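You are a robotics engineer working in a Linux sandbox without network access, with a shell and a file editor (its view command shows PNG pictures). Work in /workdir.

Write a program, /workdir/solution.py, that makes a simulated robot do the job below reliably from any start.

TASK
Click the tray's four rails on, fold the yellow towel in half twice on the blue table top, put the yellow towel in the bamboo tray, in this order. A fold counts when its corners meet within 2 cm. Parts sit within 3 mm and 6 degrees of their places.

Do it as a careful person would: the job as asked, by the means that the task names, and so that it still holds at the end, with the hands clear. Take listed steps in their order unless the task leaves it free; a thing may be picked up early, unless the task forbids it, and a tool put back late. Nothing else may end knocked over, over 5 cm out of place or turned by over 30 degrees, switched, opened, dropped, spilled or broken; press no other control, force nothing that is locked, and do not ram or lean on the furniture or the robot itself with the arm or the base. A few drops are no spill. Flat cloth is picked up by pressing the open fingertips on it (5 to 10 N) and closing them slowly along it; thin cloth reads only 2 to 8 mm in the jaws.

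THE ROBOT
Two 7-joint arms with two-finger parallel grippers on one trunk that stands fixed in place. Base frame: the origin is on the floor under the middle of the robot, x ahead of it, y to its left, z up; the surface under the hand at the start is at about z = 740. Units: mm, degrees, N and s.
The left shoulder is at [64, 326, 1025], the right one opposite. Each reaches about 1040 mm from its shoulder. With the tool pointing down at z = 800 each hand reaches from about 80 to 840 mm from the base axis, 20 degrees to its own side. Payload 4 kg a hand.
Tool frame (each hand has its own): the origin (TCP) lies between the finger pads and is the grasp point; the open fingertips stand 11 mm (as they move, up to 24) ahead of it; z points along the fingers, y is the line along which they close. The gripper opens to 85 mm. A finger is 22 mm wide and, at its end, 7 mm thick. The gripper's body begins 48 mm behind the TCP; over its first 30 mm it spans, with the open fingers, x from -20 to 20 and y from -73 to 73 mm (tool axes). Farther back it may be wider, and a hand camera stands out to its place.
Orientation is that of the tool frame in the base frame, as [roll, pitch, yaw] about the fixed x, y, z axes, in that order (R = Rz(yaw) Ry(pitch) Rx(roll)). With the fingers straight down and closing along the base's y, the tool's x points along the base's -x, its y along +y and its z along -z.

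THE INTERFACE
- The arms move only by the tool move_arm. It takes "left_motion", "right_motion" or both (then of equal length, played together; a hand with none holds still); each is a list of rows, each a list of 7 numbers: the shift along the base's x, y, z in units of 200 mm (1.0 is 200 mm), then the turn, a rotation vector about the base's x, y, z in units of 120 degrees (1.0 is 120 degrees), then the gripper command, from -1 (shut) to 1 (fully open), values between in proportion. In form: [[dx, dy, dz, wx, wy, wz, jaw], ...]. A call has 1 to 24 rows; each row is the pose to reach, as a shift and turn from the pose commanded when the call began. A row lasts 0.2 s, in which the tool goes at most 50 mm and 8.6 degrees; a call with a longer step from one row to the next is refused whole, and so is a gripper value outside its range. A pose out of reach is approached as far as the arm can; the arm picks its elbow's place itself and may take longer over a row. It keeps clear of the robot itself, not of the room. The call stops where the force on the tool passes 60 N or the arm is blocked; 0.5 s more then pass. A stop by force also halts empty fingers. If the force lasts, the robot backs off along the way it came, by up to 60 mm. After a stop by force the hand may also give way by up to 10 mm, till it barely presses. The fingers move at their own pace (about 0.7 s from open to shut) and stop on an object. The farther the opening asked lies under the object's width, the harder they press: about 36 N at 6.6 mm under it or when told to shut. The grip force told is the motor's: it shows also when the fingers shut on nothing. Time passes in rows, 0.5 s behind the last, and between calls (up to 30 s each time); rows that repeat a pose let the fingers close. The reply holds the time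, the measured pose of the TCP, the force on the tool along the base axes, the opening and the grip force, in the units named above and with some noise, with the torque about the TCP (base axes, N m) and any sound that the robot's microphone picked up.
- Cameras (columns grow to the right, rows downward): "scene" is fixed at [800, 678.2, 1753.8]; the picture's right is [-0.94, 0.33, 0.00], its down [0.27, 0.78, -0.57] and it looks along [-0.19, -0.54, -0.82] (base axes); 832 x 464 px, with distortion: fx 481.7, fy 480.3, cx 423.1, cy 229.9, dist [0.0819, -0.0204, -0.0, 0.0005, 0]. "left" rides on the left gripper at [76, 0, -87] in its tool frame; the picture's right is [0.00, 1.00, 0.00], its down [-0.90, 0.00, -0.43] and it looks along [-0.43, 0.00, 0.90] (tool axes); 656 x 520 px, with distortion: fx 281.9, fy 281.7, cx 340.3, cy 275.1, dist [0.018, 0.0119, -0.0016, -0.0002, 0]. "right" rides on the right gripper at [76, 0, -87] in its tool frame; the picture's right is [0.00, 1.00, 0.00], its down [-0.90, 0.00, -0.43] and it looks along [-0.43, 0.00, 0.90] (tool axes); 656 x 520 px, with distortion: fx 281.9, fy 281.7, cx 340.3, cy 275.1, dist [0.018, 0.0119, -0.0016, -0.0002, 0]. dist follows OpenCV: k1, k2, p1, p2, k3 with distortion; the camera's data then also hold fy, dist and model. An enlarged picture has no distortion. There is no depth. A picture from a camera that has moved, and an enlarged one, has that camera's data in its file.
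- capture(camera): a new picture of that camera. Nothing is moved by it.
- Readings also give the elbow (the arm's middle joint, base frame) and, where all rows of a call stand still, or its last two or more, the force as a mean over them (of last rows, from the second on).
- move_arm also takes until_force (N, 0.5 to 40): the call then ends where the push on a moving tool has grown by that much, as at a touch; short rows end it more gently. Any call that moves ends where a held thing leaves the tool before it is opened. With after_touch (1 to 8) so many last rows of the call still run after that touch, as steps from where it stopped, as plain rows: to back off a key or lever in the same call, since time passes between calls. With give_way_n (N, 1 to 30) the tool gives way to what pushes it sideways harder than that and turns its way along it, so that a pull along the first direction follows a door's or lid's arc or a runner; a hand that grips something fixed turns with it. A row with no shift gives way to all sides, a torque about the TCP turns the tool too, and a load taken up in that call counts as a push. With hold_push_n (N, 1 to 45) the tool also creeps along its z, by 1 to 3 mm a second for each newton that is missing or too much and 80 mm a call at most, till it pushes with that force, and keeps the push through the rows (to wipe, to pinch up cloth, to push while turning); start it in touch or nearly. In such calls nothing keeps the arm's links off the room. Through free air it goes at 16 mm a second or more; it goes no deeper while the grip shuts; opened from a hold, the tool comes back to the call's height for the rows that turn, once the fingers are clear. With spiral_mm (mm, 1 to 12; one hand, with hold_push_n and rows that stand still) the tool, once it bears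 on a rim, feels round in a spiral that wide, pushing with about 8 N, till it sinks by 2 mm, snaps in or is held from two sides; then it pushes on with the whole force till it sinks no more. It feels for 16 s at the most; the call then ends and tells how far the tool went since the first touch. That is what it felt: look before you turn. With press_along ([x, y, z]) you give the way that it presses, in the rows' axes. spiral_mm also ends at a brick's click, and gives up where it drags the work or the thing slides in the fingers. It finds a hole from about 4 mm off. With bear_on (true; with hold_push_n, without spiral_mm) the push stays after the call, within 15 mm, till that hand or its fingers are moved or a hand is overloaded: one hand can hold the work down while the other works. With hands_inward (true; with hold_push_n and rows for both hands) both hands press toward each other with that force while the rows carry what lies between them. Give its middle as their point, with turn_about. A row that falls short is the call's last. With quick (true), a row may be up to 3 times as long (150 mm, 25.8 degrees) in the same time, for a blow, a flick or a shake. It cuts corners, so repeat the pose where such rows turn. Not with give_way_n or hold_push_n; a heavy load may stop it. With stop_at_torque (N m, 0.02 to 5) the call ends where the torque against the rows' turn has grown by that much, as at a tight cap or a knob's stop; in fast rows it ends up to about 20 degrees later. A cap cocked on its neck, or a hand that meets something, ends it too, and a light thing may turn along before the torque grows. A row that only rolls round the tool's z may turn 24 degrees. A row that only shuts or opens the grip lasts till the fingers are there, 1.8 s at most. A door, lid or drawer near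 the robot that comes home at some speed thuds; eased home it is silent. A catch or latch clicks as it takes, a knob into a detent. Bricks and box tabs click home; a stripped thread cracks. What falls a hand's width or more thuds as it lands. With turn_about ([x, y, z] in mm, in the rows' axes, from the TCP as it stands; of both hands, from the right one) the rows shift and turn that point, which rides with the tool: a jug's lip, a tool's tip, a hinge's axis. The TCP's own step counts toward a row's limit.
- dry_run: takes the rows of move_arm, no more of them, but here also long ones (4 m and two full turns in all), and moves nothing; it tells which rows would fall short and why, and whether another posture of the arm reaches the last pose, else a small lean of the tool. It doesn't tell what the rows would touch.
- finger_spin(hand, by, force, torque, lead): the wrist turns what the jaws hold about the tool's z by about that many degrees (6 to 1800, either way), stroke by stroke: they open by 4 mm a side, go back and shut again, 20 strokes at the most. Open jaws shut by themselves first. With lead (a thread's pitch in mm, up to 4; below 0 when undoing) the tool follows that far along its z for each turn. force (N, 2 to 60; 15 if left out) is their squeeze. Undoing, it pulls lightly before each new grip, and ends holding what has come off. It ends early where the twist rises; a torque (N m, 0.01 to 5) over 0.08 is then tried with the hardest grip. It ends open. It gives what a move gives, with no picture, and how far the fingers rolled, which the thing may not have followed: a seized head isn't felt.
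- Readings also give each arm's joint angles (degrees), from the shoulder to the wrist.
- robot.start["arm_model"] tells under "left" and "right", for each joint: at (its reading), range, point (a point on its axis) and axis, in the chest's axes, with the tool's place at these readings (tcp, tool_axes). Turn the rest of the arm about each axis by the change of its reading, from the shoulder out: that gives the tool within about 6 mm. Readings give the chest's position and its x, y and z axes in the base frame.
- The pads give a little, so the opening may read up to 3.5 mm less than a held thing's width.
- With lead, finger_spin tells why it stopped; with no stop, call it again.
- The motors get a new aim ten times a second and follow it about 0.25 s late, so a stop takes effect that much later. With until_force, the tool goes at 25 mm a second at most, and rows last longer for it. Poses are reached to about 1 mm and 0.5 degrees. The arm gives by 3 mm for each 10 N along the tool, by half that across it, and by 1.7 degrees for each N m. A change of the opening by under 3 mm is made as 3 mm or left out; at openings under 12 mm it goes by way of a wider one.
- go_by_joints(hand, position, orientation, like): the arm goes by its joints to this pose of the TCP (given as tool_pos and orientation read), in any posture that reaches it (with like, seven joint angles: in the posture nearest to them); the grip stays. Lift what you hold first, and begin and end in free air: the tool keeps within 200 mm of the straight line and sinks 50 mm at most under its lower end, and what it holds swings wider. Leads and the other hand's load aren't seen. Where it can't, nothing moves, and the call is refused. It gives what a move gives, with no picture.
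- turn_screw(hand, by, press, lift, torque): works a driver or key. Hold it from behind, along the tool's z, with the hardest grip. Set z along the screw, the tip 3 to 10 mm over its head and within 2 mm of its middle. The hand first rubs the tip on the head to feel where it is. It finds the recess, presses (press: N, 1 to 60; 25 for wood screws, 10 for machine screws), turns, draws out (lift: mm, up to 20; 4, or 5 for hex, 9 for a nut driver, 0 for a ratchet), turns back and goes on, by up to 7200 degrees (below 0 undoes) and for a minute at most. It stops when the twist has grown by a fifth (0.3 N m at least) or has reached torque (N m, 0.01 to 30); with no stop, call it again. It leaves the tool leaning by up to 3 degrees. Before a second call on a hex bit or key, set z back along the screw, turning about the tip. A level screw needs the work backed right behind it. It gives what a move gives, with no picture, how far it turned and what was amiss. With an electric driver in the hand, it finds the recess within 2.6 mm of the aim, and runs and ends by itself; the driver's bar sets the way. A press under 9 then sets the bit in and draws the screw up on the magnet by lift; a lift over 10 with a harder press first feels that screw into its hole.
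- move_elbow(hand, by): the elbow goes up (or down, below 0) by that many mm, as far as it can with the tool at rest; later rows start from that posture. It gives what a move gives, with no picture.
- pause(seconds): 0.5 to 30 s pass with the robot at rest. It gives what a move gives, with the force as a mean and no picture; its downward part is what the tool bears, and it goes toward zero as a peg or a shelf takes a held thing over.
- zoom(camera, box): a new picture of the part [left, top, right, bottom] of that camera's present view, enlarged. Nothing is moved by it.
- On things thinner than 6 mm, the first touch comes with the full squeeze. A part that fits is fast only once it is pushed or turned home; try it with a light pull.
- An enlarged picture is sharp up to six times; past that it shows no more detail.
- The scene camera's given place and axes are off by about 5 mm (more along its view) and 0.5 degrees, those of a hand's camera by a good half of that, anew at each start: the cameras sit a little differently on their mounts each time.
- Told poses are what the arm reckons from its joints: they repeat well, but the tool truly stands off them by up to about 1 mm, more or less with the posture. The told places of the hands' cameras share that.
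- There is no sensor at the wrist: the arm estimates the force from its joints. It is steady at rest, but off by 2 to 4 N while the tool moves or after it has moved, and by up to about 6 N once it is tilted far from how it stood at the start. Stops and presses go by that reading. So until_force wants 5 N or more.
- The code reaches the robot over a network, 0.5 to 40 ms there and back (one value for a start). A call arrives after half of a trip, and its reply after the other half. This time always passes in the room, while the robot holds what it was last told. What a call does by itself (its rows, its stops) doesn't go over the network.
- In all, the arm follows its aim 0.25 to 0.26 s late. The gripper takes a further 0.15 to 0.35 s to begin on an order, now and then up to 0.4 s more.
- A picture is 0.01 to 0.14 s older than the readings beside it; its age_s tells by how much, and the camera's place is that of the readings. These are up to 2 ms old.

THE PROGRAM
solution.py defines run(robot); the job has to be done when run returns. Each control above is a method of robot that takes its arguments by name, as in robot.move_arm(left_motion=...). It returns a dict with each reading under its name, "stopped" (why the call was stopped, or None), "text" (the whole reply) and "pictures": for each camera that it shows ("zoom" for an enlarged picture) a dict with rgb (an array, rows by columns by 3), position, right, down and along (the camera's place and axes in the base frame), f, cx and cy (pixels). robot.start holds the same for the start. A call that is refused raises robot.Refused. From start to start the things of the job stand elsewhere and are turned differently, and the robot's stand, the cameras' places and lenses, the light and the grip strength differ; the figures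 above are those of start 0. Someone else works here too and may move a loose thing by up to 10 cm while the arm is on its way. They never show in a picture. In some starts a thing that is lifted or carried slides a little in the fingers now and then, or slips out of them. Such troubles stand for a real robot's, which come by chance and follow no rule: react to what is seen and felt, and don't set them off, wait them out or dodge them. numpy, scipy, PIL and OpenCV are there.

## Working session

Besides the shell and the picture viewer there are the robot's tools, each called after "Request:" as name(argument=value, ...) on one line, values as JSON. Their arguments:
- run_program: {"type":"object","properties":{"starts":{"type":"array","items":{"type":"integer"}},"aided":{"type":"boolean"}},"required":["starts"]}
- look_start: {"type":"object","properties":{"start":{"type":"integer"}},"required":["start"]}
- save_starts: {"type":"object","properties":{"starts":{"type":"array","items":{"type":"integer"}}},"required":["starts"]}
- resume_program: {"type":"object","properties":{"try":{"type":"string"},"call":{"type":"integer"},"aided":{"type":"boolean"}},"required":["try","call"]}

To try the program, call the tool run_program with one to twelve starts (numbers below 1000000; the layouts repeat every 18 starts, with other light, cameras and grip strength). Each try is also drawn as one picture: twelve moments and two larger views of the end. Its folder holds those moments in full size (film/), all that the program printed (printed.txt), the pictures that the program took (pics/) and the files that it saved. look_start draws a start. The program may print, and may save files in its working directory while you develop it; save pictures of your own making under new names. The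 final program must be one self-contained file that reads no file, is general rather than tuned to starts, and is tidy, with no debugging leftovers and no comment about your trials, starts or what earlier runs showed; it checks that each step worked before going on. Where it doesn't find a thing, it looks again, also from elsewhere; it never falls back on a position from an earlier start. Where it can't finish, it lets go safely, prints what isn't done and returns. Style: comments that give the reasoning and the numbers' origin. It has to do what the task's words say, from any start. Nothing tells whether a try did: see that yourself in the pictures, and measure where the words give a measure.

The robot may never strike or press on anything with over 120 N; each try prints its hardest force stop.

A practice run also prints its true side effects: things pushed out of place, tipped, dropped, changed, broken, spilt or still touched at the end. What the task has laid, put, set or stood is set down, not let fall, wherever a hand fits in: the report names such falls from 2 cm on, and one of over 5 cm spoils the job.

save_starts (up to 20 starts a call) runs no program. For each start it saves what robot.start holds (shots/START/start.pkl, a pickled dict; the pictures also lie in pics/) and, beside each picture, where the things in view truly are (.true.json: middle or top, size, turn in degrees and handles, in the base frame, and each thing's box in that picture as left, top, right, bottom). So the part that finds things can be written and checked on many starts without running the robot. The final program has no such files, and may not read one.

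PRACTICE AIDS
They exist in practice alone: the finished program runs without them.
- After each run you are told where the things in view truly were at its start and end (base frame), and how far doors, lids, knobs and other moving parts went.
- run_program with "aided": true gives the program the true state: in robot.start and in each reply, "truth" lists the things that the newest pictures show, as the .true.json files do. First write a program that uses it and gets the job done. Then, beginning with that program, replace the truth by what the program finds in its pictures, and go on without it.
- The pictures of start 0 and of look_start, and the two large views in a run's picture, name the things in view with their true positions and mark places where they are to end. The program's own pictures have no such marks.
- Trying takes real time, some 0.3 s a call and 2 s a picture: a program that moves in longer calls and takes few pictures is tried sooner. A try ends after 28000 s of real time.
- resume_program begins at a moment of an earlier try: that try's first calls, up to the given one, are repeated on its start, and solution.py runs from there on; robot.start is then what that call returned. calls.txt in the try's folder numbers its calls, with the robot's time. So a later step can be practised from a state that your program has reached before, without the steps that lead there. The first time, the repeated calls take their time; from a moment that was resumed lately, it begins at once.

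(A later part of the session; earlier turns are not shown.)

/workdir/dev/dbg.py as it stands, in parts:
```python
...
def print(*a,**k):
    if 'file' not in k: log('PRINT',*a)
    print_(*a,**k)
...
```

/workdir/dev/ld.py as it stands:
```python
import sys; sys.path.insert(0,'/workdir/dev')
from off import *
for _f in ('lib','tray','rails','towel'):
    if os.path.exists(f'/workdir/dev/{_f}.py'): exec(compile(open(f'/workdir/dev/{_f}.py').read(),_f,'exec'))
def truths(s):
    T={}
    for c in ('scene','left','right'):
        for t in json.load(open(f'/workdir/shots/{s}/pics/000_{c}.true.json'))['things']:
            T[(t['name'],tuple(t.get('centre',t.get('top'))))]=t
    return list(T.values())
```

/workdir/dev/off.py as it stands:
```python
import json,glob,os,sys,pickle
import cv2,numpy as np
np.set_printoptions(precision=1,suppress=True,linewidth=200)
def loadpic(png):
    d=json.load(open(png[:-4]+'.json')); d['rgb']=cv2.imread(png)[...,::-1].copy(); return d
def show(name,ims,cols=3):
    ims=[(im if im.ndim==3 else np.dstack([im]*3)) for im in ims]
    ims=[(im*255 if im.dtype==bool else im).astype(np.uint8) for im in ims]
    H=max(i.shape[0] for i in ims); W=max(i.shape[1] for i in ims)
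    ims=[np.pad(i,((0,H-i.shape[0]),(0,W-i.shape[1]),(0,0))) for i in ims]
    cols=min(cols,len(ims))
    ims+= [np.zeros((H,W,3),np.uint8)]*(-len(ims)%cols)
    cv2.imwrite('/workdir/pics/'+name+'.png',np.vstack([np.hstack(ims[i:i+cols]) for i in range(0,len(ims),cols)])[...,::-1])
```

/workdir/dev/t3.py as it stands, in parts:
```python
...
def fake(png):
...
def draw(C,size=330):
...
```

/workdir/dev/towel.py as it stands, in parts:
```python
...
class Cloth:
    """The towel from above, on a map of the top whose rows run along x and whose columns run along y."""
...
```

```bash
cd /workdir/dev; cat tray.py; cat railwork.py
```

```text
# ---------------------------------------------------------------- seeing the tray

TRAY_HALF = np.array([150.0, 113.0])     # outer half length and half width
RIM = 14.0                               # width of the rim; the pins stand on its middle line
FLOOR_Z, RIM_Z, RAIL_TOP = 748.0, 766.0, 792.0
LONG, SHORT = 210.0, 140.0               # the rails' lengths


def slot(tray, k):
    """Middle, outward direction and rail length of side k of the tray (x, y, heading of its length)."""
    out = way(tray[2] + 90.0 * k)
    return tray[:2] + out * (TRAY_HALF[k % 2] - RIM / 2), out, (SHORT, LONG)[k % 2]


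def search_tray(view, middle, reach):
    """The rectangle within reach of middle that has bamboo inside and, on most sides, none outside."""
    cell, best = 3.0, (0.0, None)
    level = grid(middle, 0, (reach + 200, reach + 200), RIM_Z - 8, cell)
    # The towel counts half: it may lie in the tray, but folded once it is also just the tray's size.
    wood = view.sample(level, ramp(view.red, 0.15, 0.3) * (1 - ramp(view.yellow - view.red, 0.3, 0.45) / 2) * view.seen)
    blue = view.sample(level, view.blue)
    n = len(level)
    length, width = np.round(2 * TRAY_HALF / cell).astype(int)
    for heading in np.arange(0.0, 180.0, 2.0):
        turn = cv2.getRotationMatrix2D(((n - 1) / 2, (n - 1) / 2), -heading, 1.0)
        w, b = cv2.warpAffine(wood, turn, (n, n)), cv2.warpAffine(blue, turn, (n, n))
        # The neighbouring table is wood too: only blue all round tells the tray from it.
        blue_within = cv2.blur(b, (width, length))
        ring = (cv2.blur(b, (width + 10, length + 10)) * (width + 10) * (length + 10)
                - blue_within * width * length) / (10 * (width + length + 10))
        score = (cv2.blur(w, (width, length)) - 4 * blue_within).clip(0) ** 2 * ring
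        i, j = np.unravel_index(score.argmax(), score.shape)
        if score[i, j] > best[0]:
            u, v = (np.array([i, j]) - (n - 1) / 2) * cell
            best = (score[i, j], np.array([*(middle + u * way(heading) + v * across(way(heading))), heading]))
    return best[1] if best[0] > 0.2 else None


def tray_outline(view, tray, filled, span):
    """Pixels on the tray's outline against the blue top, each with its side and height."""
    found = []
    for k in range(4):
        _, out, length = slot(tray, k)
        base = tray[:2] + out * TRAY_HALF[k % 2]
        outside = (view.place[:2] - base) @ out
        if abs(outside) < 6:
            continue
        z = TABLE_Z if outside > 0 else RIM_Z       # from outside, the wall's foot is the outline
        t = np.arange(-TRAY_HALF[1 - k % 2] + 6, TRAY_HALF[1 - k % 2] - 5, 3.0)
        if k in filled and outside < 0:
            t = t[np.abs(t) > length / 2 + 4]
        points = at(base, z) + t[:, None] * at(across(out), 0)
        normals = np.tile(at(out, 0), (len(t), 1))
        points = points + view.edges(points, normals, span)[:, None] * normals
        sides = points[:, None] + np.array([-2.5, 2.5])[None, :, None] * normals[:, None]
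        red, yellow = view.sample(sides, view.red), view.sample(sides, view.yellow)
        bamboo = (yellow[:, 0] - red[:, 0] > -0.03) & (yellow[:, 0] - red[:, 0] < 0.35)
        good = view.shows(sides).all(1) & (red[:, 0] - red[:, 1] > 0.17) & bamboo
        found += [(*uv, k, z) for uv in view.pixels(points[good])]
    return np.array(found).reshape(-1, 4)


def fit_tray(views, tray, filled, mount=None):
    """Refine the tray's pose on its outline. Given a mount and views from several headings, the
    camera's mounting error is solved with it. The pose is None if too little of the outline fits."""
    x = np.concatenate([tray, [0.0], [] if mount is None else mount])
    for span in (12.0, 5.0, 2.5):
        outlines = [tray_outline(v, x[:3], filled, span) for v in views]
        if sum(map(len, outlines)) < 20:
            return None, mount

        def misses(x):
            parts = []
            for view, o in zip(views, outlines):
                if mount is not None:
                    view.correct(x[4:])
                side = o[:, 2].astype(int)
                p = view.on_level(o[:, :2], o[:, 3])[:, :2] - x[:2]
                parts.append((p * way(x[2] + 90.0 * side).T).sum(1) - TRAY_HALF[side % 2] - x[3])
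            # x[3] takes up the blur of the edge; the mount is told to about 3 mm and 0.3 degrees.
            parts.append(x[3:] / np.array([0.3, 3, 3, 3, 0.3, 0.3, 0.3])[:len(x) - 3])
            return np.concatenate(parts)

        x = least_squares(misses, x, loss="soft_l1", f_scale=0.3).x
    side = np.concatenate([o[:, 2] for o in outlines]) % 2
    close = np.abs(misses(x)[:len(side)]) < 1.2
    if close.mean() < 0.7 or min((close & (side == a)).sum() for a in (0, 1)) < 10:
        return None, mount
    return x[:3], (None if mount is None else x[4:])


# ---------------------------------------------------------------- handling the tray

BAR_AHEAD = 12.0        # an upright rail's bar is held this far ahead of the TCP: the pads cover it
SEATED_Z = RIM_Z + BAR_HEIGHT[UPRIGHT] + BAR_AHEAD      # the TCP's height on a rail that is home
CARRY_Z = 865.0         # clear of the crumpled towel, which stands 70 high


def update_tray(bench, *views):
    """Measure the tray afresh, and search round its old place if someone has moved it.
    Its sides keep their numbers."""
    tray, _ = fit_tray(views, bench.tray, bench.filled)
    if tray is None:
        rough = search_tray(views[0], bench.tray[:2], 160)
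        if rough is None:
            return False
        rough[2] = bench.tray[2] + wrap(rough[2] - bench.tray[2], 180)
        tray, _ = fit_tray(views, rough, bench.filled)
    if tray is not None:
        bench.tray = tray
    return tray is not None


def locate_tray(bench):
    """Look for the tray where it was, then over the whole top. Returns the picture that showed it."""
    for shift in (None, (-50, -280), (60, -330), (-60, -60), (-120, -400)):
        if shift:
            rough = search_tray(bench.look_at("right", bench.table + shift, 540), bench.table + shift, 330)
            if rough is None:
                continue
            if bench.tray is not None:
                rough[2] = bench.tray[2] + wrap(rough[2] - bench.tray[2], 180)
            bench.tray = rough
        if bench.tray is not None:
            view = bench.look_at("right", bench.tray[:2], 430)
            if update_tray(bench, view):
                return view
    raise Stuck("the tray was not found")


def calibrate_on_tray(bench):
    """The pins take a rail only within 1.5 mm, and the camera's told place is off by 3. Seen from
    three headings the tray must stay put, which gives the camera's true place."""
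    for _ in range(3):
        locate_tray(bench)
        bearing = outward("right", bench.tray)
        views = [bench.look_at("right", bench.tray[:2], 300, bearing + turn) for turn in (120, 0, -120)]
        tray, mount = fit_tray(views, bench.tray, bench.filled, np.zeros(6))
        if tray is not None:
            bench.tray, bench.mount["right"] = tray, mount
            return
    raise Stuck("the tray could not be measured")


def drag_tray(bench, goal):
    """Slide the tray to that pose by the middle of one side, and see where it came to stand."""
    for _ in range(3):
        start = bench.tray.copy()
        if dist(start[:2], goal[:2]) < 12 and abs(goal[2] - start[2]) < 5:
            return
        stages = [start + (goal - start) * t for t in np.linspace(0, 1, 7)]
        # The side that stays nearest the shoulder is the surest to be in reach all the way.
        k = min(range(4), key=lambda k: max(dist(slot(t, k)[0], (420, -326)) for t in stages))
        z = SEATED_Z - 2 if k in bench.filled else FLOOR_Z + TIP + 4
        middle, out, _ = slot(stages[3], k)
        heading = heading_near("right", middle, angle(across(out)), 180) - stages[3][2]
        path = [pose(at(slot(t, k)[0], z), heading + t[2], opening=0) for t in stages]
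        bench.move(right=changed(path[0], at(path[0], CARRY_Z), opening=40))
        if not take_hold(bench, "right", changed(path[0], opening=40)):
            locate_tray(bench)
            continue
        try:
            bench.move(right=path[1:], step=12, turn=4)
        finally:
            bench.grip("right", 40)
            bench.lift("right", CARRY_Z)
        locate_tray(bench)
    if dist(bench.tray[:2], goal[:2]) > 25 or abs(goal[2] - bench.tray[2]) > 12:
        raise Mishap("the tray did not follow the hand")


def take_hold(bench, hand, q):
    """Come down on a rail or the tray's rim, feeling for the last stretch, and shut the jaws on it."""
    bench.move(**{hand: changed(q, shift=-30 * axes(q)[:, 2])})
    # The fingertips may meet the tray's floor or the table a little early, but nothing higher.
    if not bench.move(**{hand: q}, step=5, until_force=12) or bench.q[hand][2] < q[2] + 11:
        bench.grip(hand, 0)
        if holds_bar(bench, hand):
            return True
        bench.grip(hand, q[6])
    bench.lift(hand, CARRY_Z)
    return False


def holds_bar(bench, hand):
    return bench.q[hand][6] < 5 and 10 < bench.width(hand) < 22     # 13 to 15, or 19 over its edges


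# ---------------------------------------------------------------- clicking the rails on

def can_reach(hand, xy):
    return in_reach(hand, pose(at(xy, CARRY_Z), 0))


def rail_ends(rail):
    return rail.middle[:2] + np.outer([1, -1], way(rail.heading)) * rail.length / 2


def hand_for(rail):
    """Only the right hand reaches the tray, and it needs the rail upright; the left can turn one over to it."""
    return "right" if rail.roll == UPRIGHT else "left"


def measure_rail(bench, hand, rough):
    """Look at a rail from the side and from above. That tells how it lies and, after a fall, how high."""
    heading = heading_near(hand, rough.middle, rough.heading, 180)
    side = across(way(heading))
    side *= np.sign(side @ ([480, 100 * SIDE[hand]] - rough.middle[:2]))
    views = [bench.look_at(hand, rough.middle[:2] + s * side, 320, heading) for s in (180, 0)][::-1]
    close = find_rails(views[0], bench, rough.middle[:2], 60, 1)
    if not close:
        return None
    rail = close[0][0]
    round_it = grid(rail.middle, rail.heading, (rail.length / 2 + 15, 32), TABLE_Z, 8.0)[:, [0, -1]]
    alone = ((views[0].sample(round_it, views[0].red) < 0.15) | (bench.inside(round_it) < 12)).mean() > 0.95
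    rail = fit_rail([(v, rail_evidence(v, bench)) for v in views], rail, TABLE_Z if alone else TABLE_Z + 70)
    if alone and hand == "left":        # it lies on the top, so a wrong height is the camera's error
        error = (TABLE_Z - foot_of(rail)) / views[0].R[2, 2]
        bench.mount[hand][2] += error
        rail = rail._replace(middle=rail.middle + error * views[0].R[2])
    if alone or foot_of(rail) < TABLE_Z + 6:
        rail = rail._replace(middle=at(rail.middle, TABLE_Z + BAR_HEIGHT[rail.roll]), pitch=0.0)
    return rail


def loose_rails(bench, skip):
    """Rough places of loose rails: those in the overview, then those that show from elsewhere."""
    def ranked(views):
        found = [f for v in views for f in find_rails(v, bench, v.place[:2] - [60, 0], 450, 4 - len(bench.filled))]
        # One that fell on the tray is in the way. Lying ones come next: they leave room to move the others.
        found.sort(key=lambda f: (f[1] < 0.3, dist(f[0].middle[:2], bench.tray[:2]) > 190,
                                  f[0].roll != LYING, f[0].middle[1]))
        return [rail for rail, _ in found]

    first = ranked(bench.overview)
    yield from first[skip:] + first[:skip]
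    for hand, shift in (("left", (90, 200)), ("right", (90, -200)), ("left", (-170, 50)), ("right", (-120, -380))):
        yield from ranked([bench.look_at(hand, bench.table + shift, 480)])


def spot_rail(bench, skip):
    """A loose rail and the hand that is to take it, which has measured it."""
    for rough in loose_rails(bench, skip):
        hand = hand_for(rough)
        if not can_reach(hand, rough.middle):
            hand = min(HANDS, key=lambda h: dist(rough.middle, SHOULDER[h]))
        rail = measure_rail(bench, hand, rough)
        if rail and hand_for(rail) != hand and can_reach(OTHER[hand], rail.middle):
            hand = OTHER[hand]
            rail = measure_rail(bench, hand, rail)
        if rail:
            return hand, rail
    raise Mishap("no loose rail was found")


def pick_rail(bench, hand, rail, along, lean=(0.0, 0.0)):
    """Take the rail that far from its middle along its heading and lift it. Returns the grasp."""
    point = rail.middle + along * axis_of(rail)
    lean = lean + np.clip(rail.pitch, -25, 25) * way(rail.heading)
    q = reaching(hand, point, heading_near(hand, rail.middle, rail.heading, 180), lean, 34)
    # A rail that lies flat is taken with the fingertips 2 mm over the table.
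    q[:3] = point - axes(q)[:, 2] * (BAR_AHEAD if rail.roll == UPRIGHT else TIP + 2 - BAR_HEIGHT[rail.roll])
    bench.move(**{hand: changed(q, shift=-90 * axes(q)[:, 2])})
    if not take_hold(bench, hand, q):
        raise Mishap("the jaws missed the rail")
    q = bench.q[hand].copy()
    bench.lift(hand, CARRY_Z)
    return q


def free_place(bench, hand):
    """Middle and heading for a rail on the open top, where both hands reach it."""
    cell = 5.0
    level = grid((520, 0), 0, (300, 450), TABLE_Z, cell)
    votes = sum(v.sample(level, 2.0 * v.blue - v.seen) for v in bench.overview)
    room = ndimage.distance_transform_edt((votes > 0) & (bench.inside(level) > 20)) * cell
    spots = np.array([p for p in level[::3, ::3, :2].reshape(-1, 2)
                      if p[0] > 330 and all(dist(p, SHOULDER[h][:2]) < 670 for h in HANDS)])
    places = []
    for heading in range(0, 180, 15):
        line = spots[:, None] + np.linspace(-LONG / 2, LONG / 2, 15)[:, None] * way(heading)
        clear = ndimage.map_coordinates(room, np.moveaxis(line - level[0, 0, :2], 2, 0) / cell, order=1).min(1)
        # 55 mm all round is room enough; beyond that the shorter way is better.
        merit = np.minimum(clear, 55) - 0.01 * np.linalg.norm(spots - bench.q[hand][:2], axis=1)
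        places.append((merit.max(), heading, spots[merit.argmax()]))
    _, heading, spot = max(places)
    return spot, heading_near(hand, spot, heading, 180)


def set_down(bench, hand, along=0.0):
    """Put the held rail, whose middle lies that far toward the camera, on a free part of the top."""
    spot, heading = free_place(bench, hand)
    q = pose(at(spot - along * way(heading), CARRY_Z), heading, opening=0)
    bench.lift(hand, CARRY_Z)
    bench.move(**{hand: q})
    bench.move(**{hand: changed(q, at(q, 800))})
    bench.move(**{hand: changed(q, at(q, 752))}, step=5, until_force=6)
    bench.grip(hand, 36)
    bench.lift(hand, CARRY_Z)


def move_rail(bench, hand, rail, shift):
    """Move a rail into the open: from the top's edge, from on top of something, or toward the other hand.
    shift moves the grasp along it."""
    ends = rail_ends(rail)
    inner = 1.0 if bench.inside(ends[0]) > bench.inside(ends[1]) else -1.0
    along = np.clip(shift + inner * (rail.length / 2 - 60) * (bench.inside(ends).min() < 12),
                    35 - rail.length / 2, rail.length / 2 - 35)     # between the posts
    point, side = rail.middle[:2] + along * way(rail.heading), across(way(rail.heading))
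    # Things stand 6 cm beyond the edge, and the knuckles are as wide: the hand leans away from them.
    side *= np.sign(bench.inside(point - side) - bench.inside(point + side))
    grasp = pick_rail(bench, hand, rail, along, 15 * side * (bench.inside(point) < 30))
    set_down(bench, hand, -along * way(rail.heading) @ way(grasp[3]))


def hand_over(bench, rail):
    """The left hand takes the rail and passes it to the right one. Each leans 45 degrees toward the
    other, so the rail comes a quarter turn nearer to upright."""
    grasp = pick_rail(bench, "left", rail, -30.0)      # between the middle and a short rail's post
    place = np.array([max(bench.table[0] - 120, 480.0), bench.table[1] + 30, CARRY_Z + 15])
    turned = abs(wrap(grasp[3] - rail.heading)) > 90
    giver = pose(place, -180.0 * turned, (0, -45), 0)
    giver[:3] += [-30, 0, 0] - axes(giver)[:, 2] * (grasp[2] - rail.middle[2])
    taker = pose(place, 0, (0, 45), 40)
    taker[:3] += [12, 0, 0] - axes(taker)[:, 2] * BAR_AHEAD
    ready = changed(taker, shift=-90 * axes(taker)[:, 2])
    bench.move(left=giver, right=ready)
    bench.move(right=taker, step=25)
    bench.grip("right", 0)
    if not holds_bar(bench, "right"):
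        bench.grip("right", 40)
        bench.move(right=ready)
        raise Mishap("the right hand missed the rail")
    bench.grip("left", 40)
    bench.move(left=changed(bench.q["left"], shift=-90 * axes(giver)[:, 2]))


def rail_in_hand(view, q, length):
    """How far toward the camera the held rail's middle lies from the TCP, from where its end shows."""
    evidence = (2 * rail_coloured(view) - 1) * view.seen
    shifts = np.arange(-40.0, 106.0 - length / 2, 0.25)     # the picture ends 107 ahead of the TCP
    rails = [Rail(q[:3] + at(s * way(q[3]), -BAR_AHEAD), q[3], length, UPRIGHT) for s in shifts]
    merits = [(evidence[window] * cover).sum() for window, cover in (rail_mask(view, r) for r in rails)]
    k = int(np.argmax(ndimage.gaussian_filter1d(merits, 2.0)))
    if not 4 < k < len(shifts) - 4 or rail_score(view, evidence, rails[k])[1] < -0.1:
        raise Mishap("the rail does not sit right in the hand")
    return shifts[k] + 1.2      # its rounded end makes it look that much shorter


def seat_rail(bench, length):
    """Press the rail that the right hand holds onto the pins of a free side, until it clicks."""
    sides = [k for k in range(4) if k not in bench.filled and slot(bench.tray, k)[2] == length]
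    if not sides:
        raise Mishap("the rail's length was misjudged")
    k = max(sides, key=lambda k: dist(slot(bench.tray, k)[0], SHOULDER["right"][:2]))
    for attempt in range(4):
        middle, out, _ = slot(bench.tray, k)
        heading = heading_near("right", middle, angle(across(out)), 180)
        # The whole tray only fits in the picture crosswise. From the last pose, the held rail's end
        # shows against the tray's light floor.
        looks = [(heading, 30, 1000)]
        if length == LONG:
            looks = [(heading_near("right", middle, heading + 90, 180), 30, 1000), (heading, 100, 970)]
        views, before = [], bench.tray
        for turn, back, z in looks:
            bench.move(right=pose(at(before[:2] - back * way(turn), z), turn, opening=0), left=aside("left"))
            views.append(bench.look("right"))
        if not update_tray(bench, *views):
            raise Mishap("the tray is not where it was")
        if dist(before[:2], bench.tray[:2]) > 25:
            continue
        shift = rail_in_hand(views[-1], bench.q["right"], length)
        middle, out, _ = slot(bench.tray, k)
        heading += wrap(angle(across(out)) - heading, 180)
        # The posts meet the pins' tips 10 mm above home.
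        home = pose(at(middle - shift * way(heading), SEATED_Z), heading, opening=0)
        bench.move(right=[changed(home, shift=(0, 0, z)) for z in (60, 28)])
        clicks = bench.clicks
        if bench.move(right=changed(home, shift=(0, 0, -12)), step=3, until_force=8):
            feel = {"spiral_mm": 3} if attempt else {}
            bench.move(right=bench.q["right"], rest=8, hold_push_n=30 + 3 * attempt, **feel)
        if bench.clicks > clicks:
            bench.filled.add(k)
            bench.grip("right", 40)
            bench.lift("right", CARRY_Z)
            return
        bench.lift("right", CARRY_Z)
    raise Mishap("the rail did not click home")


def empty_hands(bench):
    """After a mishap, a rail that a hand still holds goes back on the table."""
    for hand in sorted(HANDS, key=lambda h: holds_bar(bench, h)):
        if holds_bar(bench, hand):
            bench.move(**{OTHER[hand]: aside(OTHER[hand])})
            set_down(bench, hand)
        elif bench.q[hand][6] < 5 or bench.q[hand][2] < CARRY_Z - 5:
            bench.grip(hand, 40)
            bench.lift(hand, CARRY_Z + 40)


def check_rails(bench):
    """Strike off each side whose rail does not show in its place."""
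    view = locate_tray(bench)
    evidence = (2 * rail_coloured(view) - 1) * view.seen
    bench.filled = {k for k in bench.filled if rail_score(view, evidence, seated_rail(bench.tray, k))[1] > 0.45}


def bring_tray_in_reach(bench):
    sides = [slot(bench.tray, k)[0] for k in range(4) if k not in bench.filled]
    beyond = max(dist(m, SHOULDER["right"][:2]) for m in sides) - 690
    if beyond > 0:
        if bench.tray_home is None:
            bench.tray_home = bench.tray.copy()
        drag_tray(bench, bench.tray - [*(beyond + 25) * way(outward("right", bench.tray)), 0])
    return beyond > 0


def click_rails_on(bench):
    calibrate_on_tray(bench)
    mishaps = 0     # in a row; what fails again is tried with another grasp, then with another rail
    for _ in range(32):
        try:
            empty_hands(bench)
            if len(bench.filled) == 4:
                check_rails(bench)
            if len(bench.filled) == 4:
                return
            if not update_tray(bench, bench.look_over()[1]):
                locate_tray(bench)
            if bring_tray_in_reach(bench):
                continue
            hand, rail = spot_rail(bench, mishaps // 5)
            if (mishaps > 1 or hand != hand_for(rail) or foot_of(rail) > TABLE_Z + 1
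                    or bench.inside(rail_ends(rail)).min() < 12):
                move_rail(bench, hand, rail, (0, 0, 35, -35, 0)[mishaps % 5])
            elif hand == "left":
                hand_over(bench, rail)
            else:       # a little toward the camera, so that even a long rail's end is in the picture
                pick_rail(bench, hand, rail, 14 * way(heading_near(hand, rail.middle, rail.heading, 180) - rail.heading)[0])
            if holds_bar(bench, "right") and rail.roll != OVERTURNED:
                seat_rail(bench, rail.length)
            mishaps = 0
        except Mishap as mishap:
            print("Trying again, because", mishap)
            mishaps += 1
    raise Stuck("not all rails went on")


def survey(bench):
    for hand in HANDS:
        bench.reset_posture(hand, viewing(hand, (560.0, 280.0 * SIDE[hand], TABLE_Z), 0, 560))
    bench.move(**{h: changed(bench.q[h], opening=85) for h in HANDS})
    bench.table = find_table([bench.look(hand) for hand in HANDS])
```

```bash
cd /workdir/dev; cat x2.py; cat x1.py; cat t3.py; cat mont.py; ls ../runs; ls ../runs/031_start19 ../runs/031_start19/pics | head -80; cat ../runs/031_start19/log.txt | cut -c1-220
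```

```text
def rel(tag,c): log(tag,'rel to 2:',(c-c[2]).astype(int)[[3,0,1]].tolist())
def run(robot):
  try:
    A=boot(robot,'032_start19')
    V=open('/workdir/dev/queue').read().split('\n'); open('/workdir/dev/queue','w').write('\n'.join(V[1:])); log('VARIANT',V[0])
    span,off,side=eval(V[0])
    m,hd,half=np.array([599.5,78.9]),0.36,np.array([82.5,116.9])
    n=way(hd+90); c=m+n*(-half[1]+off+span/2)+side*way(hd)
    pinch(A,dict(right=(c,hd)),span,n); rel('pinched',tw(A,'pinched','right'))
    free=2*half[1]-span-off
    P=lambda y,z:{'right':reaching('right',(600,y,z),0,opening=0)}
    y=c[1]+span/2
    carry(A,[P(y+free*.6,TABLE_Z+free+10),P(y+free,920)],15); W(A,'up'); rel('hang',tw(A,'hang','right')); zoom(A,[600,y+free,880],150)
    carry(A,[P(200,TABLE_Z+free+15),P(190-free,TABLE_Z+off+8),P(190-free+off/2,TABLE_Z+10),P(185-free,TABLE_Z+9)],15); rel('down',tw(A,'down','right'))
    unpinch(A,['right'],85,(0,1))
    let_go(A)
    C=see_towel(A,[600,80],300); rel('end',tc())
  except Exception: log('FAILED',_tb.format_exc())

def run(robot):
    b=Bench(robot); b.q['right'][6]=0; b.q['right'][3]=wrap(b.q['right'][3]); b.q['left'][3]=0
    log(b.q['left'],b.q['right']); joints(b); brief(b,'right')
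    robot.capture(camera='right'); log(_near('rail',b.q['right']),_near('bamboo',b.q['right']))
    b.move(left=viewing('left',(664,-230,790),-60,300)); robot.capture(camera='left'); robot.zoom(camera='left',box=[200,80,480,300])
    for N in (10,20,30,40):
        b.move(right=b.q['right'],rest=8,hold_push_n=N); brief(b,'right'); log(b.reply['right_wrist_torque'])
    robot.zoom(camera='left',box=[200,80,480,300]); robot.capture(camera='right'); log(_near('rail',b.q['right']),_near('bamboo',b.q['right']))
from ld import *
import types
RAIL_TOP=792.
def fake(png):
    run=png.split('/pics')[0]
    b=types.SimpleNamespace(); 
    st=run+'/state.pkl'
    if os.path.exists(st): vars(b).update(pickle.load(open(st,'rb')))
    else: b.table=np.array([669.,35.]); b.tray=np.array([611,-247,43.]); b.mount={h:np.zeros(6) for h in HANDS}; b.tint={h:None for h in HANDS}
    b.inside=lambda xy: Bench.inside(b,xy)
    h='left' if 'left' in png else 'right'
    return b,View(loadpic(png),b.mount[h],85,b.tint[h])
def draw(C,size=330):
    v=C.view; L=grid(C.middle,180,(size*.8,size),742,1.4); im=np.clip(v.sample(L,np.exp(v.log)-12),0,255).astype(np.uint8).copy()
    px=lambda p:tuple(int(x) for x in ((L[0,0,:2]-p)/1.4)[::-1])
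    for p,h in zip(C.outline,C.hemmed): cv2.circle(im,px(p),1,(int(255*np.clip(.5-h,0,1)),int(255*np.clip(.5+h,0,1)),0),-1)
    for i,t in enumerate(C.tips):
        cv2.line(im,px(t.point),px(t.inner),(255,0,255),2); cv2.putText(im,f'{i}:{t.share:.2f} {t.hemmed:.1f}',px(t.point),0,.45,(255,255,255),1)
    s=' '.join(f'{i}-{j}:{C.hem_between(a,b):.1f}' for i,a in enumerate(C.tips) for j,b in enumerate(C.tips) if i!=j and C.hem_between(a,b)>0.05)
    cv2.putText(im,f'{C.area:.2f} {C.whole} {s}',(4,14),0,.45,(255,255,255),1)
    return im
if __name__=='__main__':
    R='/workdir/runs/'
    fs=[sorted(glob.glob(R+f'029_start{s}/pics/*_left.png'))[-1] for s in (19,22,23,28,32)]+[R+x+'.png' for x in('030_start19/pics/198_right','012_start0/pics/171_left','013_start0/pics/191_left','014_start0/pics/224_left','020_start0/pics/246_left','020_start0/pics/268_left','008_start0/pics/169_left')]
    import time; t=time.time()
    show('m',[draw(Cloth(*fake(f))) for f in fs],4); print(time.time()-t)
import sys,cv2,numpy as np,os
# usage: mont.py out cols width files...
out=sys.argv[1]; cols=int(sys.argv[2]); W=int(sys.argv[3]); fs=sys.argv[4:]
ims=[]
for f in fs:
    im=cv2.imread(f); h=int(im.shape[0]*W/im.shape[1]); im=cv2.resize(im,(W,h),interpolation=cv2.INTER_AREA if W<im.shape[1] else cv2.INTER_CUBIC)
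    cv2.putText(im,os.path.basename(f)[:-4],(4,14),0,0.45,(0,0,255),1); ims.append(im)
rows=[]
for i in range(0,len(ims),cols):
    r=ims[i:i+cols]; H=max(x.shape[0] for x in r)
    r=[np.pad(x,((0,H-x.shape[0]),(0,0),(0,0))) for x in r]+[np.zeros((H,W,3),np.uint8)]*(cols-len(r))
    rows.append(np.hstack(r))
cv2.imwrite(out,np.vstack(rows))
002_start0
003_start0
004_start0
005_start12
005_start16
006_start0
007_start0
008_start0
009_start0
010_start0
011_start0
012_start0
013_start0
014_start0
015_start0
016_start0
017_start0
018_start0
019_start0
020_start0
021_start0
022_start0
023_start1
023_start2
023_start3
023_start4
023_start5
023_start6
024_start22
024_start25
024_start26
024_start27
024_start28
024_start29
024_start30
024_start31
024_start32
024_start33
024_start34
024_start35
025_start18
025_start20
025_start24
025_start25
025_start27
025_start28
025_start30
025_start31
025_start34
025_start35
026_start18
027_start34
028_start18
028_start20
028_start24
028_start25
028_start27
028_start28
028_start30
028_start31
028_start34
028_start35
029_start19
029_start21
029_start22
029_start23
029_start25
029_start26
029_start28
029_start29
029_start30
029_start31
029_start32
029_start33
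030_start19
031_start19
032_start19
033_start19
034_start19
035_start19
036_start19
037_start19
038_start19
039_start19
../runs/031_start19:
c002.png
c019.png
c038.png
calls.txt
film
film.png
joints.txt
log.txt
pics
printed.txt
solution.py
state.pkl

../runs/031_start19/pics:
177_right.json
177_right.png
198_right.json
198_right.png
217_right.json
217_right.png
219_right.json
219_right.png
[2 238s]   truth [[508,109,741],[505,-34,741],[683,-53,741],[629,137,741]] 01,12,23,30,02,13: (143 179 198 124 238 211) open 0.22 top 809.0
[2 238s] < see_towel  area 0.22
[2 238s] KEPT
[2 238s] ([646. 125.] [626.1 112.7] 0.27 0.19 271) ([682. -57.] [658.  -58.4] 0.21 0.08 171) 0.00
[7 258s] < pinch None w 3.90 5.70
[11 274s] < stretch 344.7 w 3.90 5.70
[11 274s] lay 344.7 264.0 1.00 350.0 644.0
[19 289s]   truth [[412,123,742],[462,-76,741],[664,-123,741],[651,250,764]] 01,12,23,30,02,13: (205 207 374 272 352 378) open 0.69 top 775.0
[19 289s] < see_towel  area 0.70
[19 289s] KEPT
[19 289s] ([688. 267.] [675.1 247.9] 0.29 0.33 473) ([378. 211.] [397.8 197.1] 0.27 0.30 628) 0.51
[23 303s] < pinch None w 1.60 4.40
[25 308s] < stretch 271.9 w 1.60 2.30
[25 308s] lay 271.9 385.0 -1.00 863.0 448.0
[38 334s]   truth [[445,-64,748],[795,-72,744],[772,230,741],[375,205,752]] 01,12,23,30,02,13: (350 303 398 278 440 503) open 0.90 top 756.0
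[38 334s] < see_towel  area 0.91
[38 334s] KEPT
```

```bash
cd /workdir; python3 dev/mont.py pics/m.png 3 472 runs/031_start19/c*.png runs/032_start19/c*.png; cat runs/032_start19/log.txt | cut -c1-220; cat dev/ld.py; sed -n 1,60p dev/rails.py; ls shots | head -30; cat shots/0/pics/*scene*.true.json | python3 -c "
import json,sys
d=json.load(sys.stdin)
for t in (d if isinstance(d,list) else d.get('things',d)): print(t)
"
```

```text
[4 335s]   truth [[445,-64,748],[795,-72,744],[772,230,741],[375,205,752]] 01,12,23,30,02,13: (350 303 398 278 440 503) open 0.90 top 756.0
[4 335s] < see_towel  area 0.91
[4 335s] [592.5  82.6] 0.70 [207.8 157.6] [0.8 1.  0.6 0.9]
[8 350s] < pinch None w 4.40 2.10
[9 353s]    up w 2.30 2.10 tips [568.3 216.3 964.2] [573.2 -52.1 965.2]
[11 356s] hang [[734,-71,758],[757,-70,761],[757,235,756],[749,222,761]] 01,12,23,30,02,13: (23 305 16 293 307 292) open 0.06 top 983.0
[22 373s]   reset left
[24 385s]   truth [[710,-76,741],[715,-69,743],[715,236,741],[682,205,746]] 01,12,23,30,02,13: (9 305 46 282 312 276) open 0.51 top 755.0
[24 385s] < see_towel  area 0.51
[24 385s] [603.2  80.3] 0.67 [115.3 159.2] [0.9 1.  1.  1. ]
[24 385s] KEPT
[28 408s] < pinch None w 6.00 3.90
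[29 410s]    up w 5.70 3.90 tips [690.6  81.9 871.7] [512.7  78.4 875.3]
[31 413s] hang [[716,187,752],[718,192,758],[699,195,757],[688,170,774]] 01,12,23,30,02,13: (8 19 32 39 19 40) open 0.07 top 910.0
[41 427s]   truth [[678,186,742],[678,191,744],[665,195,741],[647,161,743]] 01,12,23,30,02,13: (5 14 39 40 16 43) open 0.25 top 758.0
[41 427s] < see_towel  area 0.27
[41 427s] [599.7  80.3] -0.52 [ 81.7 116.6] [1. 1. 1. 1.]
[41 427s] KEPT
import sys; sys.path.insert(0,'/workdir/dev')
from off import *
for _f in ('lib','tray','rails','towel'):
    if os.path.exists(f'/workdir/dev/{_f}.py'): exec(compile(open(f'/workdir/dev/{_f}.py').read(),_f,'exec'))
def truths(s):
    T={}
    for c in ('scene','left','right'):
        for t in json.load(open(f'/workdir/shots/{s}/pics/000_{c}.true.json'))['things']:
            T[(t['name'],tuple(t.get('centre',t.get('top'))))]=t
    return list(T.values())


# ---------------------------------------------------------------- seeing the rails

BAR_WIDE, BAR_THICK, POST = 15.0, 12.0, 14.0    # a bar, with a hollow round post under each end
POST_IN = 10.0                                  # a post's axis lies this far from the rail's end
UPRIGHT, LYING, OVERTURNED = 0.0, 90.0, 180.0   # a lying rail has its posts to the left of its heading
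BAR_HEIGHT = {UPRIGHT: POST + BAR_THICK / 2, LYING: BAR_WIDE / 2, OVERTURNED: BAR_THICK / 2}
OFF_HEIGHT = 8.0                                # a camera's told height may be off by this much

Rail = namedtuple("Rail", "middle heading length roll pitch", defaults=[0.0])     # middle: the bar's, in space


def axis_of(rail):
    level, rise = way(rail.pitch)
    return at(level * way(rail.heading), rise)


def foot_of(rail):
    return rail.middle[2] - BAR_HEIGHT[rail.roll]


def seated_rail(tray, k):
    middle, out, length = slot(tray, k)
    return Rail(at(middle, RIM_Z + BAR_HEIGHT[UPRIGHT]), angle(across(out)), length, UPRIGHT)


def rail_mask(view, rail):
    """The picture's window round the rail, and the share of each of its pixels that the rail covers."""
    along, left = axis_of(rail), at(across(way(rail.heading)), 0)
    posts = way(rail.roll) @ [np.cross(left, along), left]
    frame = np.array([along, posts, np.cross(along, posts)])
    bar = np.array([[i, j, k] for i in (-1, 1) for j in (-1, 1) for k in (-1, 1)]) * 0.5
    ring = BAR_WIDE / 2 * way(np.arange(0, 360, 30))
    post = np.array([[u, n, w] for n in (BAR_THICK / 2, BAR_THICK / 2 + POST) for u, w in ring.T])
    end = np.array([rail.length / 2 - POST_IN, 0, 0])
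    parts = [view.pixels(rail.middle + p @ frame)
             for p in (bar * [rail.length, BAR_THICK, BAR_WIDE], post + end, post - end)]
    size = np.array(view.seen.shape[::-1])
    low = np.clip(np.vstack(parts).min(0) - 1, 0, size - 2).astype(int)
    high = np.clip(np.vstack(parts).max(0) + 2, low + 1, size).astype(int)
    fine = np.zeros(3 * (high - low)[::-1], np.uint8)       # drawn three times as fine as the picture
    for p in parts:
        cv2.fillConvexPoly(fine, cv2.convexHull(np.round((p - low) * 3 + 1).astype(np.int32)), 255)
    cover = cv2.resize(fine, None, fx=1 / 3, fy=1 / 3, interpolation=cv2.INTER_AREA) / np.float32(255)
    return np.s_[low[1]:high[1], low[0]:high[0]], cover


def rail_coloured(view):
    return ramp(view.red, 0.1, 0.3) * ramp(view.red - view.yellow, -0.04, 0.04) * view.seen


def blank(evidence, view, rail):
    window, cover = rail_mask(view, rail)
    spot = np.zeros(evidence.shape, np.uint8)
    spot[window] = cover > 0
    evidence[cv2.dilate(spot, disc(3)) > 0] = -0.2


def rail_evidence(view, bench):
0
1
10
11
12
13
14
15
16
17
2
3
4
5
6
7
8
9
{'name': 'bamboo tray', 'centre': [610.0, -247.0, 758.0], 'size': [226.0, 300.0, 36.0], 'yaw': 133.0, 'tilt': 0, 'foot_top_z': [740.0, 776.0], 'box': [311, 107, 437, 212]}
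{'name': 'long tray rail', 'centre': [459.0, 405.0, 747.0], 'size': [15.0, 210.0, 26.0], 'yaw': 127.0, 'tilt': 90, 'foot_top_z': [740.0, 755.0], 'box': [503, 312, 558, 399]}
{'name': 'long tray rail', 'centre': [460.0, 184.0, 747.0], 'size': [15.0, 210.0, 26.0], 'yaw': -9.0, 'tilt': 90, 'foot_top_z': [740.0, 755.0], 'box': [473, 231, 505, 309]}
{'name': 'short tray rail', 'centre': [704.0, 421.0, 747.0], 'size': [140.0, 15.0, 26.0], 'yaw': 152.0, 'tilt': 90, 'foot_top_z': [740.0, 755.0], 'box': [390, 388, 460, 413]}
{'name': 'short tray rail', 'centre': [584.0, 247.0, 747.0], 'size': [140.0, 15.0, 26.0], 'yaw': -49.0, 'tilt': 90, 'foot_top_z': [740.0, 755.0], 'box': [421, 288, 479, 326]}
{'name': 'yellow towel', 'centre': [619.0, 59.0, 760.0], 'corners': [[533.0, 140.0, 744.0], [592.0, -45.0, 763.0], [728.0, -18.0, 745.0], [679.0, 187.0, 741.0]], 'top_z': 809.0, 'own_corners': [[558.0, 159.0, 741.0], [555.0, 16.0, 741.0], [733.0, -3.0, 741.0], [679.0, 187.0, 741.0]], 'lies_open': 0.22, 'box': [357, 205, 454, 299]}
{'name': 'blue table top', 'top': [670.0, 35.0, 740.0], 'size': [960.0, 615.0], 'yaw': 90.0}
{'name': 'bamboo tray', 'top': [610.0, -247.0, 748.0], 'size': [198.0, 272.0], 'yaw': -47.0}
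{'name': 'cutlery divider', 'centre': [475.0, 610.0, 795.0], 'size': [48.0, 4.0, 102.0], 'yaw': -90.0, 'tilt': 0, 'foot_top_z': [744.0, 846.0], 'box': [568, 433, 598, 469]}
{'name': 'cutlery divider', 'centre': [511.0, 610.0, 795.0], 'size': [48.0, 4.0, 102.0], 'yaw': -90.0, 'tilt': 0, 'foot_top_z': [744.0, 846.0], 'box': [551, 440, 577, 468]}
{'name': 'divider packing', 'centre': [493.0, 610.0, 752.0], 'size': [64.0, 60.0, 24.0], 'yaw': -90.0, 'tilt': 0, 'foot_top_z': [740.0, 764.0], 'box': [543, 436, 589, 468]}
{'name': 'drain bung', 'centre': [413.0, 610.0, 751.0], 'size': [24.0, 24.0, 22.0], 'yaw': -90.0, 'tilt': 0, 'foot_top_z': [740.0, 762.0], 'box': [597, 438, 613, 454]}
```

View /workdir/pics/m.png

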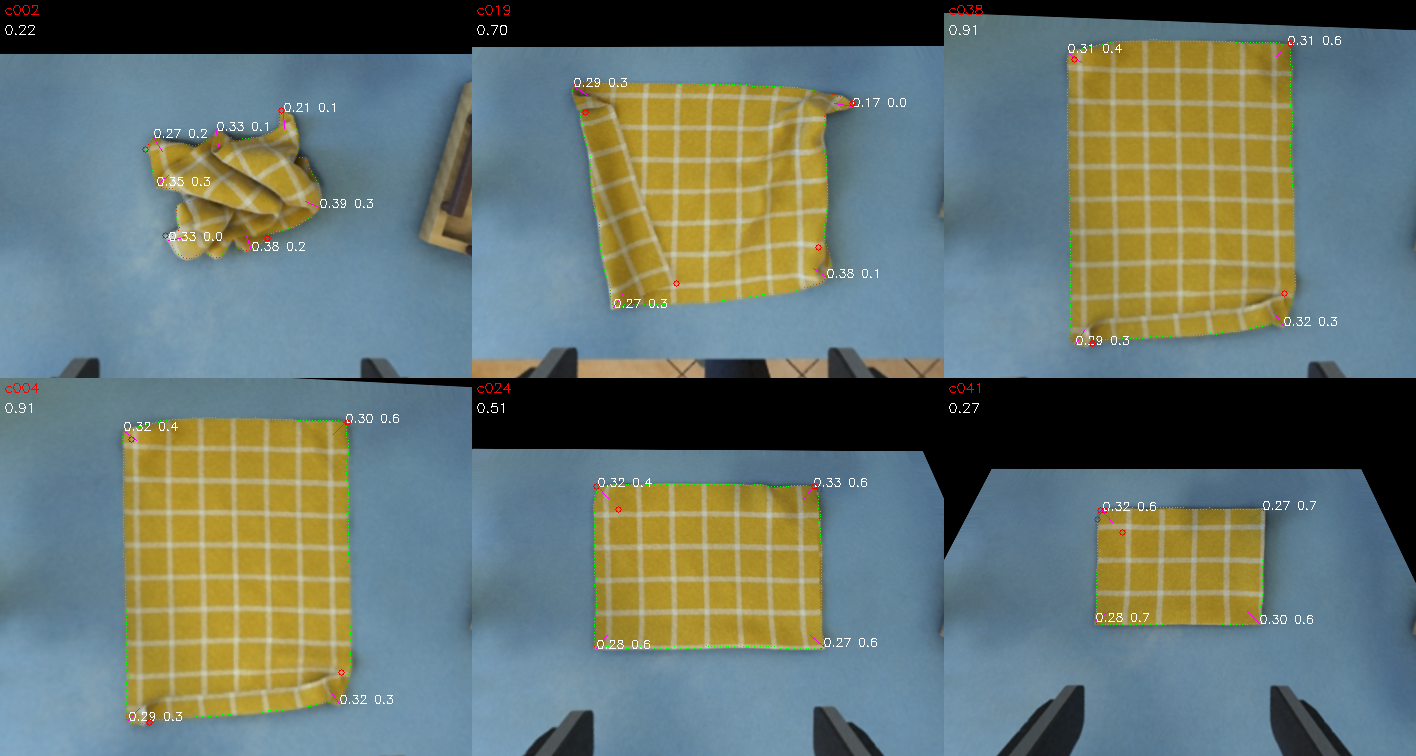

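```bash
cd /workdir/dev; cat off.py; cat > t4.py <<'E'
from t3 import *
R='/workdir/runs/'
ims=[]
for s in (19,21,22,23,25,26,28,29,30,31,32,33):
    f=sorted(glob.glob(R+f'029_start{s}/pics/*_left.png'))[-1]
    C=Cloth(*fake(f)); im=draw(C,200)
    im=cv2.resize(im,None,fx=1.25,fy=1.25,interpolation=cv2.INTER_CUBIC)
    cv2.putText(im,str(s),(4,40),0,.6,(255,0,0),2)
    ims.append(im)
show('m',ims,4)
E
python3 t4.py; for s in $(seq 0 17); do python3 - <<E
import json,numpy as np
for t in json.load(open('/workdir/shots/$s/pics/000_scene.true.json'))['things']:
    if 'towel' in t['name']:
        c=np.array(t['own_corners']); D=np.linalg.norm(c[:,None]-c,axis=2).round().astype(int)
        print($s,t['centre'],(c-np.array(t['centre'])*[1,1,0]).astype(int).tolist(),[D[0,1],D[1,2],D[2,3],D[3,0]],t['lies_open'],t['top_z'])
E
done
```

```text
import json,glob,os,sys,pickle
import cv2,numpy as np
np.set_printoptions(precision=1,suppress=True,linewidth=200)
def loadpic(png):
    d=json.load(open(png[:-4]+'.json')); d['rgb']=cv2.imread(png)[...,::-1].copy(); return d
def show(name,ims,cols=3):
    ims=[(im if im.ndim==3 else np.dstack([im]*3)) for im in ims]
    ims=[(im*255 if im.dtype==bool else im).astype(np.uint8) for im in ims]
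    H=max(i.shape[0] for i in ims); W=max(i.shape[1] for i in ims)
    ims=[np.pad(i,((0,H-i.shape[0]),(0,W-i.shape[1]),(0,0))) for i in ims]
    cols=min(cols,len(ims))
    ims+= [np.zeros((H,W,3),np.uint8)]*(-len(ims)%cols)
    cv2.imwrite('/workdir/pics/'+name+'.png',np.vstack([np.hstack(ims[i:i+cols]) for i in range(0,len(ims),cols)])[...,::-1])
0 [619.0, 59.0, 760.0] [[-61, 100, 741], [-64, -43, 741], [114, -62, 741], [60, 128, 741]] [np.int64(143), np.int64(179), np.int64(198), np.int64(124)] 0.22 809.0
1 [569.0, 9.0, 760.0] [[-61, 100, 741], [-64, -43, 741], [114, -62, 741], [60, 128, 741]] [np.int64(143), np.int64(179), np.int64(198), np.int64(124)] 0.22 809.0
2 [657.0, -98.0, 760.0] [[-32, 112, 741], [-80, -29, 749], [97, -74, 742], [112, 90, 751]] [np.int64(149), np.int64(183), np.int64(165), np.int64(146)] 0.21 811.0
3 [569.0, -91.0, 760.0] [[-61, 100, 741], [-64, -43, 741], [114, -62, 741], [60, 128, 741]] [np.int64(143), np.int64(179), np.int64(198), np.int64(124)] 0.22 809.0
4 [583.0, -52.0, 760.0] [[-14, 110, 741], [-78, -21, 746], [76, -129, 741], [111, 76, 748]] [np.int64(146), np.int64(188), np.int64(208), np.int64(130)] 0.21 808.0
5 [532.0, -32.0, 758.0] [[-78, 102, 741], [-68, -35, 741], [107, -66, 744], [47, 117, 741]] [np.int64(137), np.int64(178), np.int64(193), np.int64(126)] 0.24 805.0
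6 [569.0, 9.0, 760.0] [[-61, 100, 741], [-64, -43, 741], [114, -62, 741], [60, 128, 741]] [np.int64(143), np.int64(179), np.int64(198), np.int64(124)] 0.22 809.0
7 [619.0, -41.0, 760.0] [[-61, 100, 741], [-64, -43, 741], [114, -62, 741], [60, 128, 741]] [np.int64(143), np.int64(179), np.int64(198), np.int64(124)] 0.22 809.0
8 [569.0, -91.0, 760.0] [[-61, 100, 741], [-64, -43, 741], [114, -62, 741], [60, 128, 741]] [np.int64(143), np.int64(179), np.int64(198), np.int64(124)] 0.22 809.0
9 [519.0, -41.0, 760.0] [[-61, 100, 741], [-64, -43, 741], [114, -62, 741], [60, 128, 741]] [np.int64(143), np.int64(179), np.int64(198), np.int64(124)] 0.22 809.0
10 [517.0, 4.0, 760.0] [[-63, 109, 741], [-68, -40, 741], [88, -90, 741], [95, 110, 741]] [np.int64(149), np.int64(164), np.int64(200), np.int64(158)] 0.23 803.0
11 [561.0, -128.0, 758.0] [[-60, 93, 741], [-67, -53, 744], [97, -93, 742], [84, 116, 746]] [np.int64(146), np.int64(169), np.int64(209), np.int64(146)] 0.22 800.0
12 [626.0, -103.0, 759.0] [[-46, 110, 741], [-76, -37, 741], [102, -98, 741], [95, 102, 741]] [np.int64(150), np.int64(188), np.int64(200), np.int64(141)] 0.22 808.0
13 [519.0, -41.0, 760.0] [[-61, 100, 741], [-64, -43, 741], [114, -62, 741], [60, 128, 741]] [np.int64(143), np.int64(179), np.int64(198), np.int64(124)] 0.22 809.0
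14 [669.0, 73.0, 759.0] [[-82, 97, 741], [-49, -51, 741], [120, -56, 745], [73, 103, 761]] [np.int64(152), np.int64(169), np.int64(167), np.int64(156)] 0.22 799.0
15 [469.0, 9.0, 760.0] [[-61, 100, 741], [-64, -43, 741], [114, -62, 741], [60, 128, 741]] [np.int64(143), np.int64(179), np.int64(198), np.int64(124)] 0.22 809.0
16 [729.0, -12.0, 759.0] [[-66, 110, 741], [-79, -48, 741], [106, -72, 744], [82, 115, 741]] [np.int64(159), np.int64(187), np.int64(189), np.int64(148)] 0.25 806.0
17 [519.0, -41.0, 760.0] [[-61, 100, 741], [-64, -43, 741], [114, -62, 741], [60, 128, 741]] [np.int64(143), np.int64(179), np.int64(198), np.int64(124)] 0.22 809.0
```

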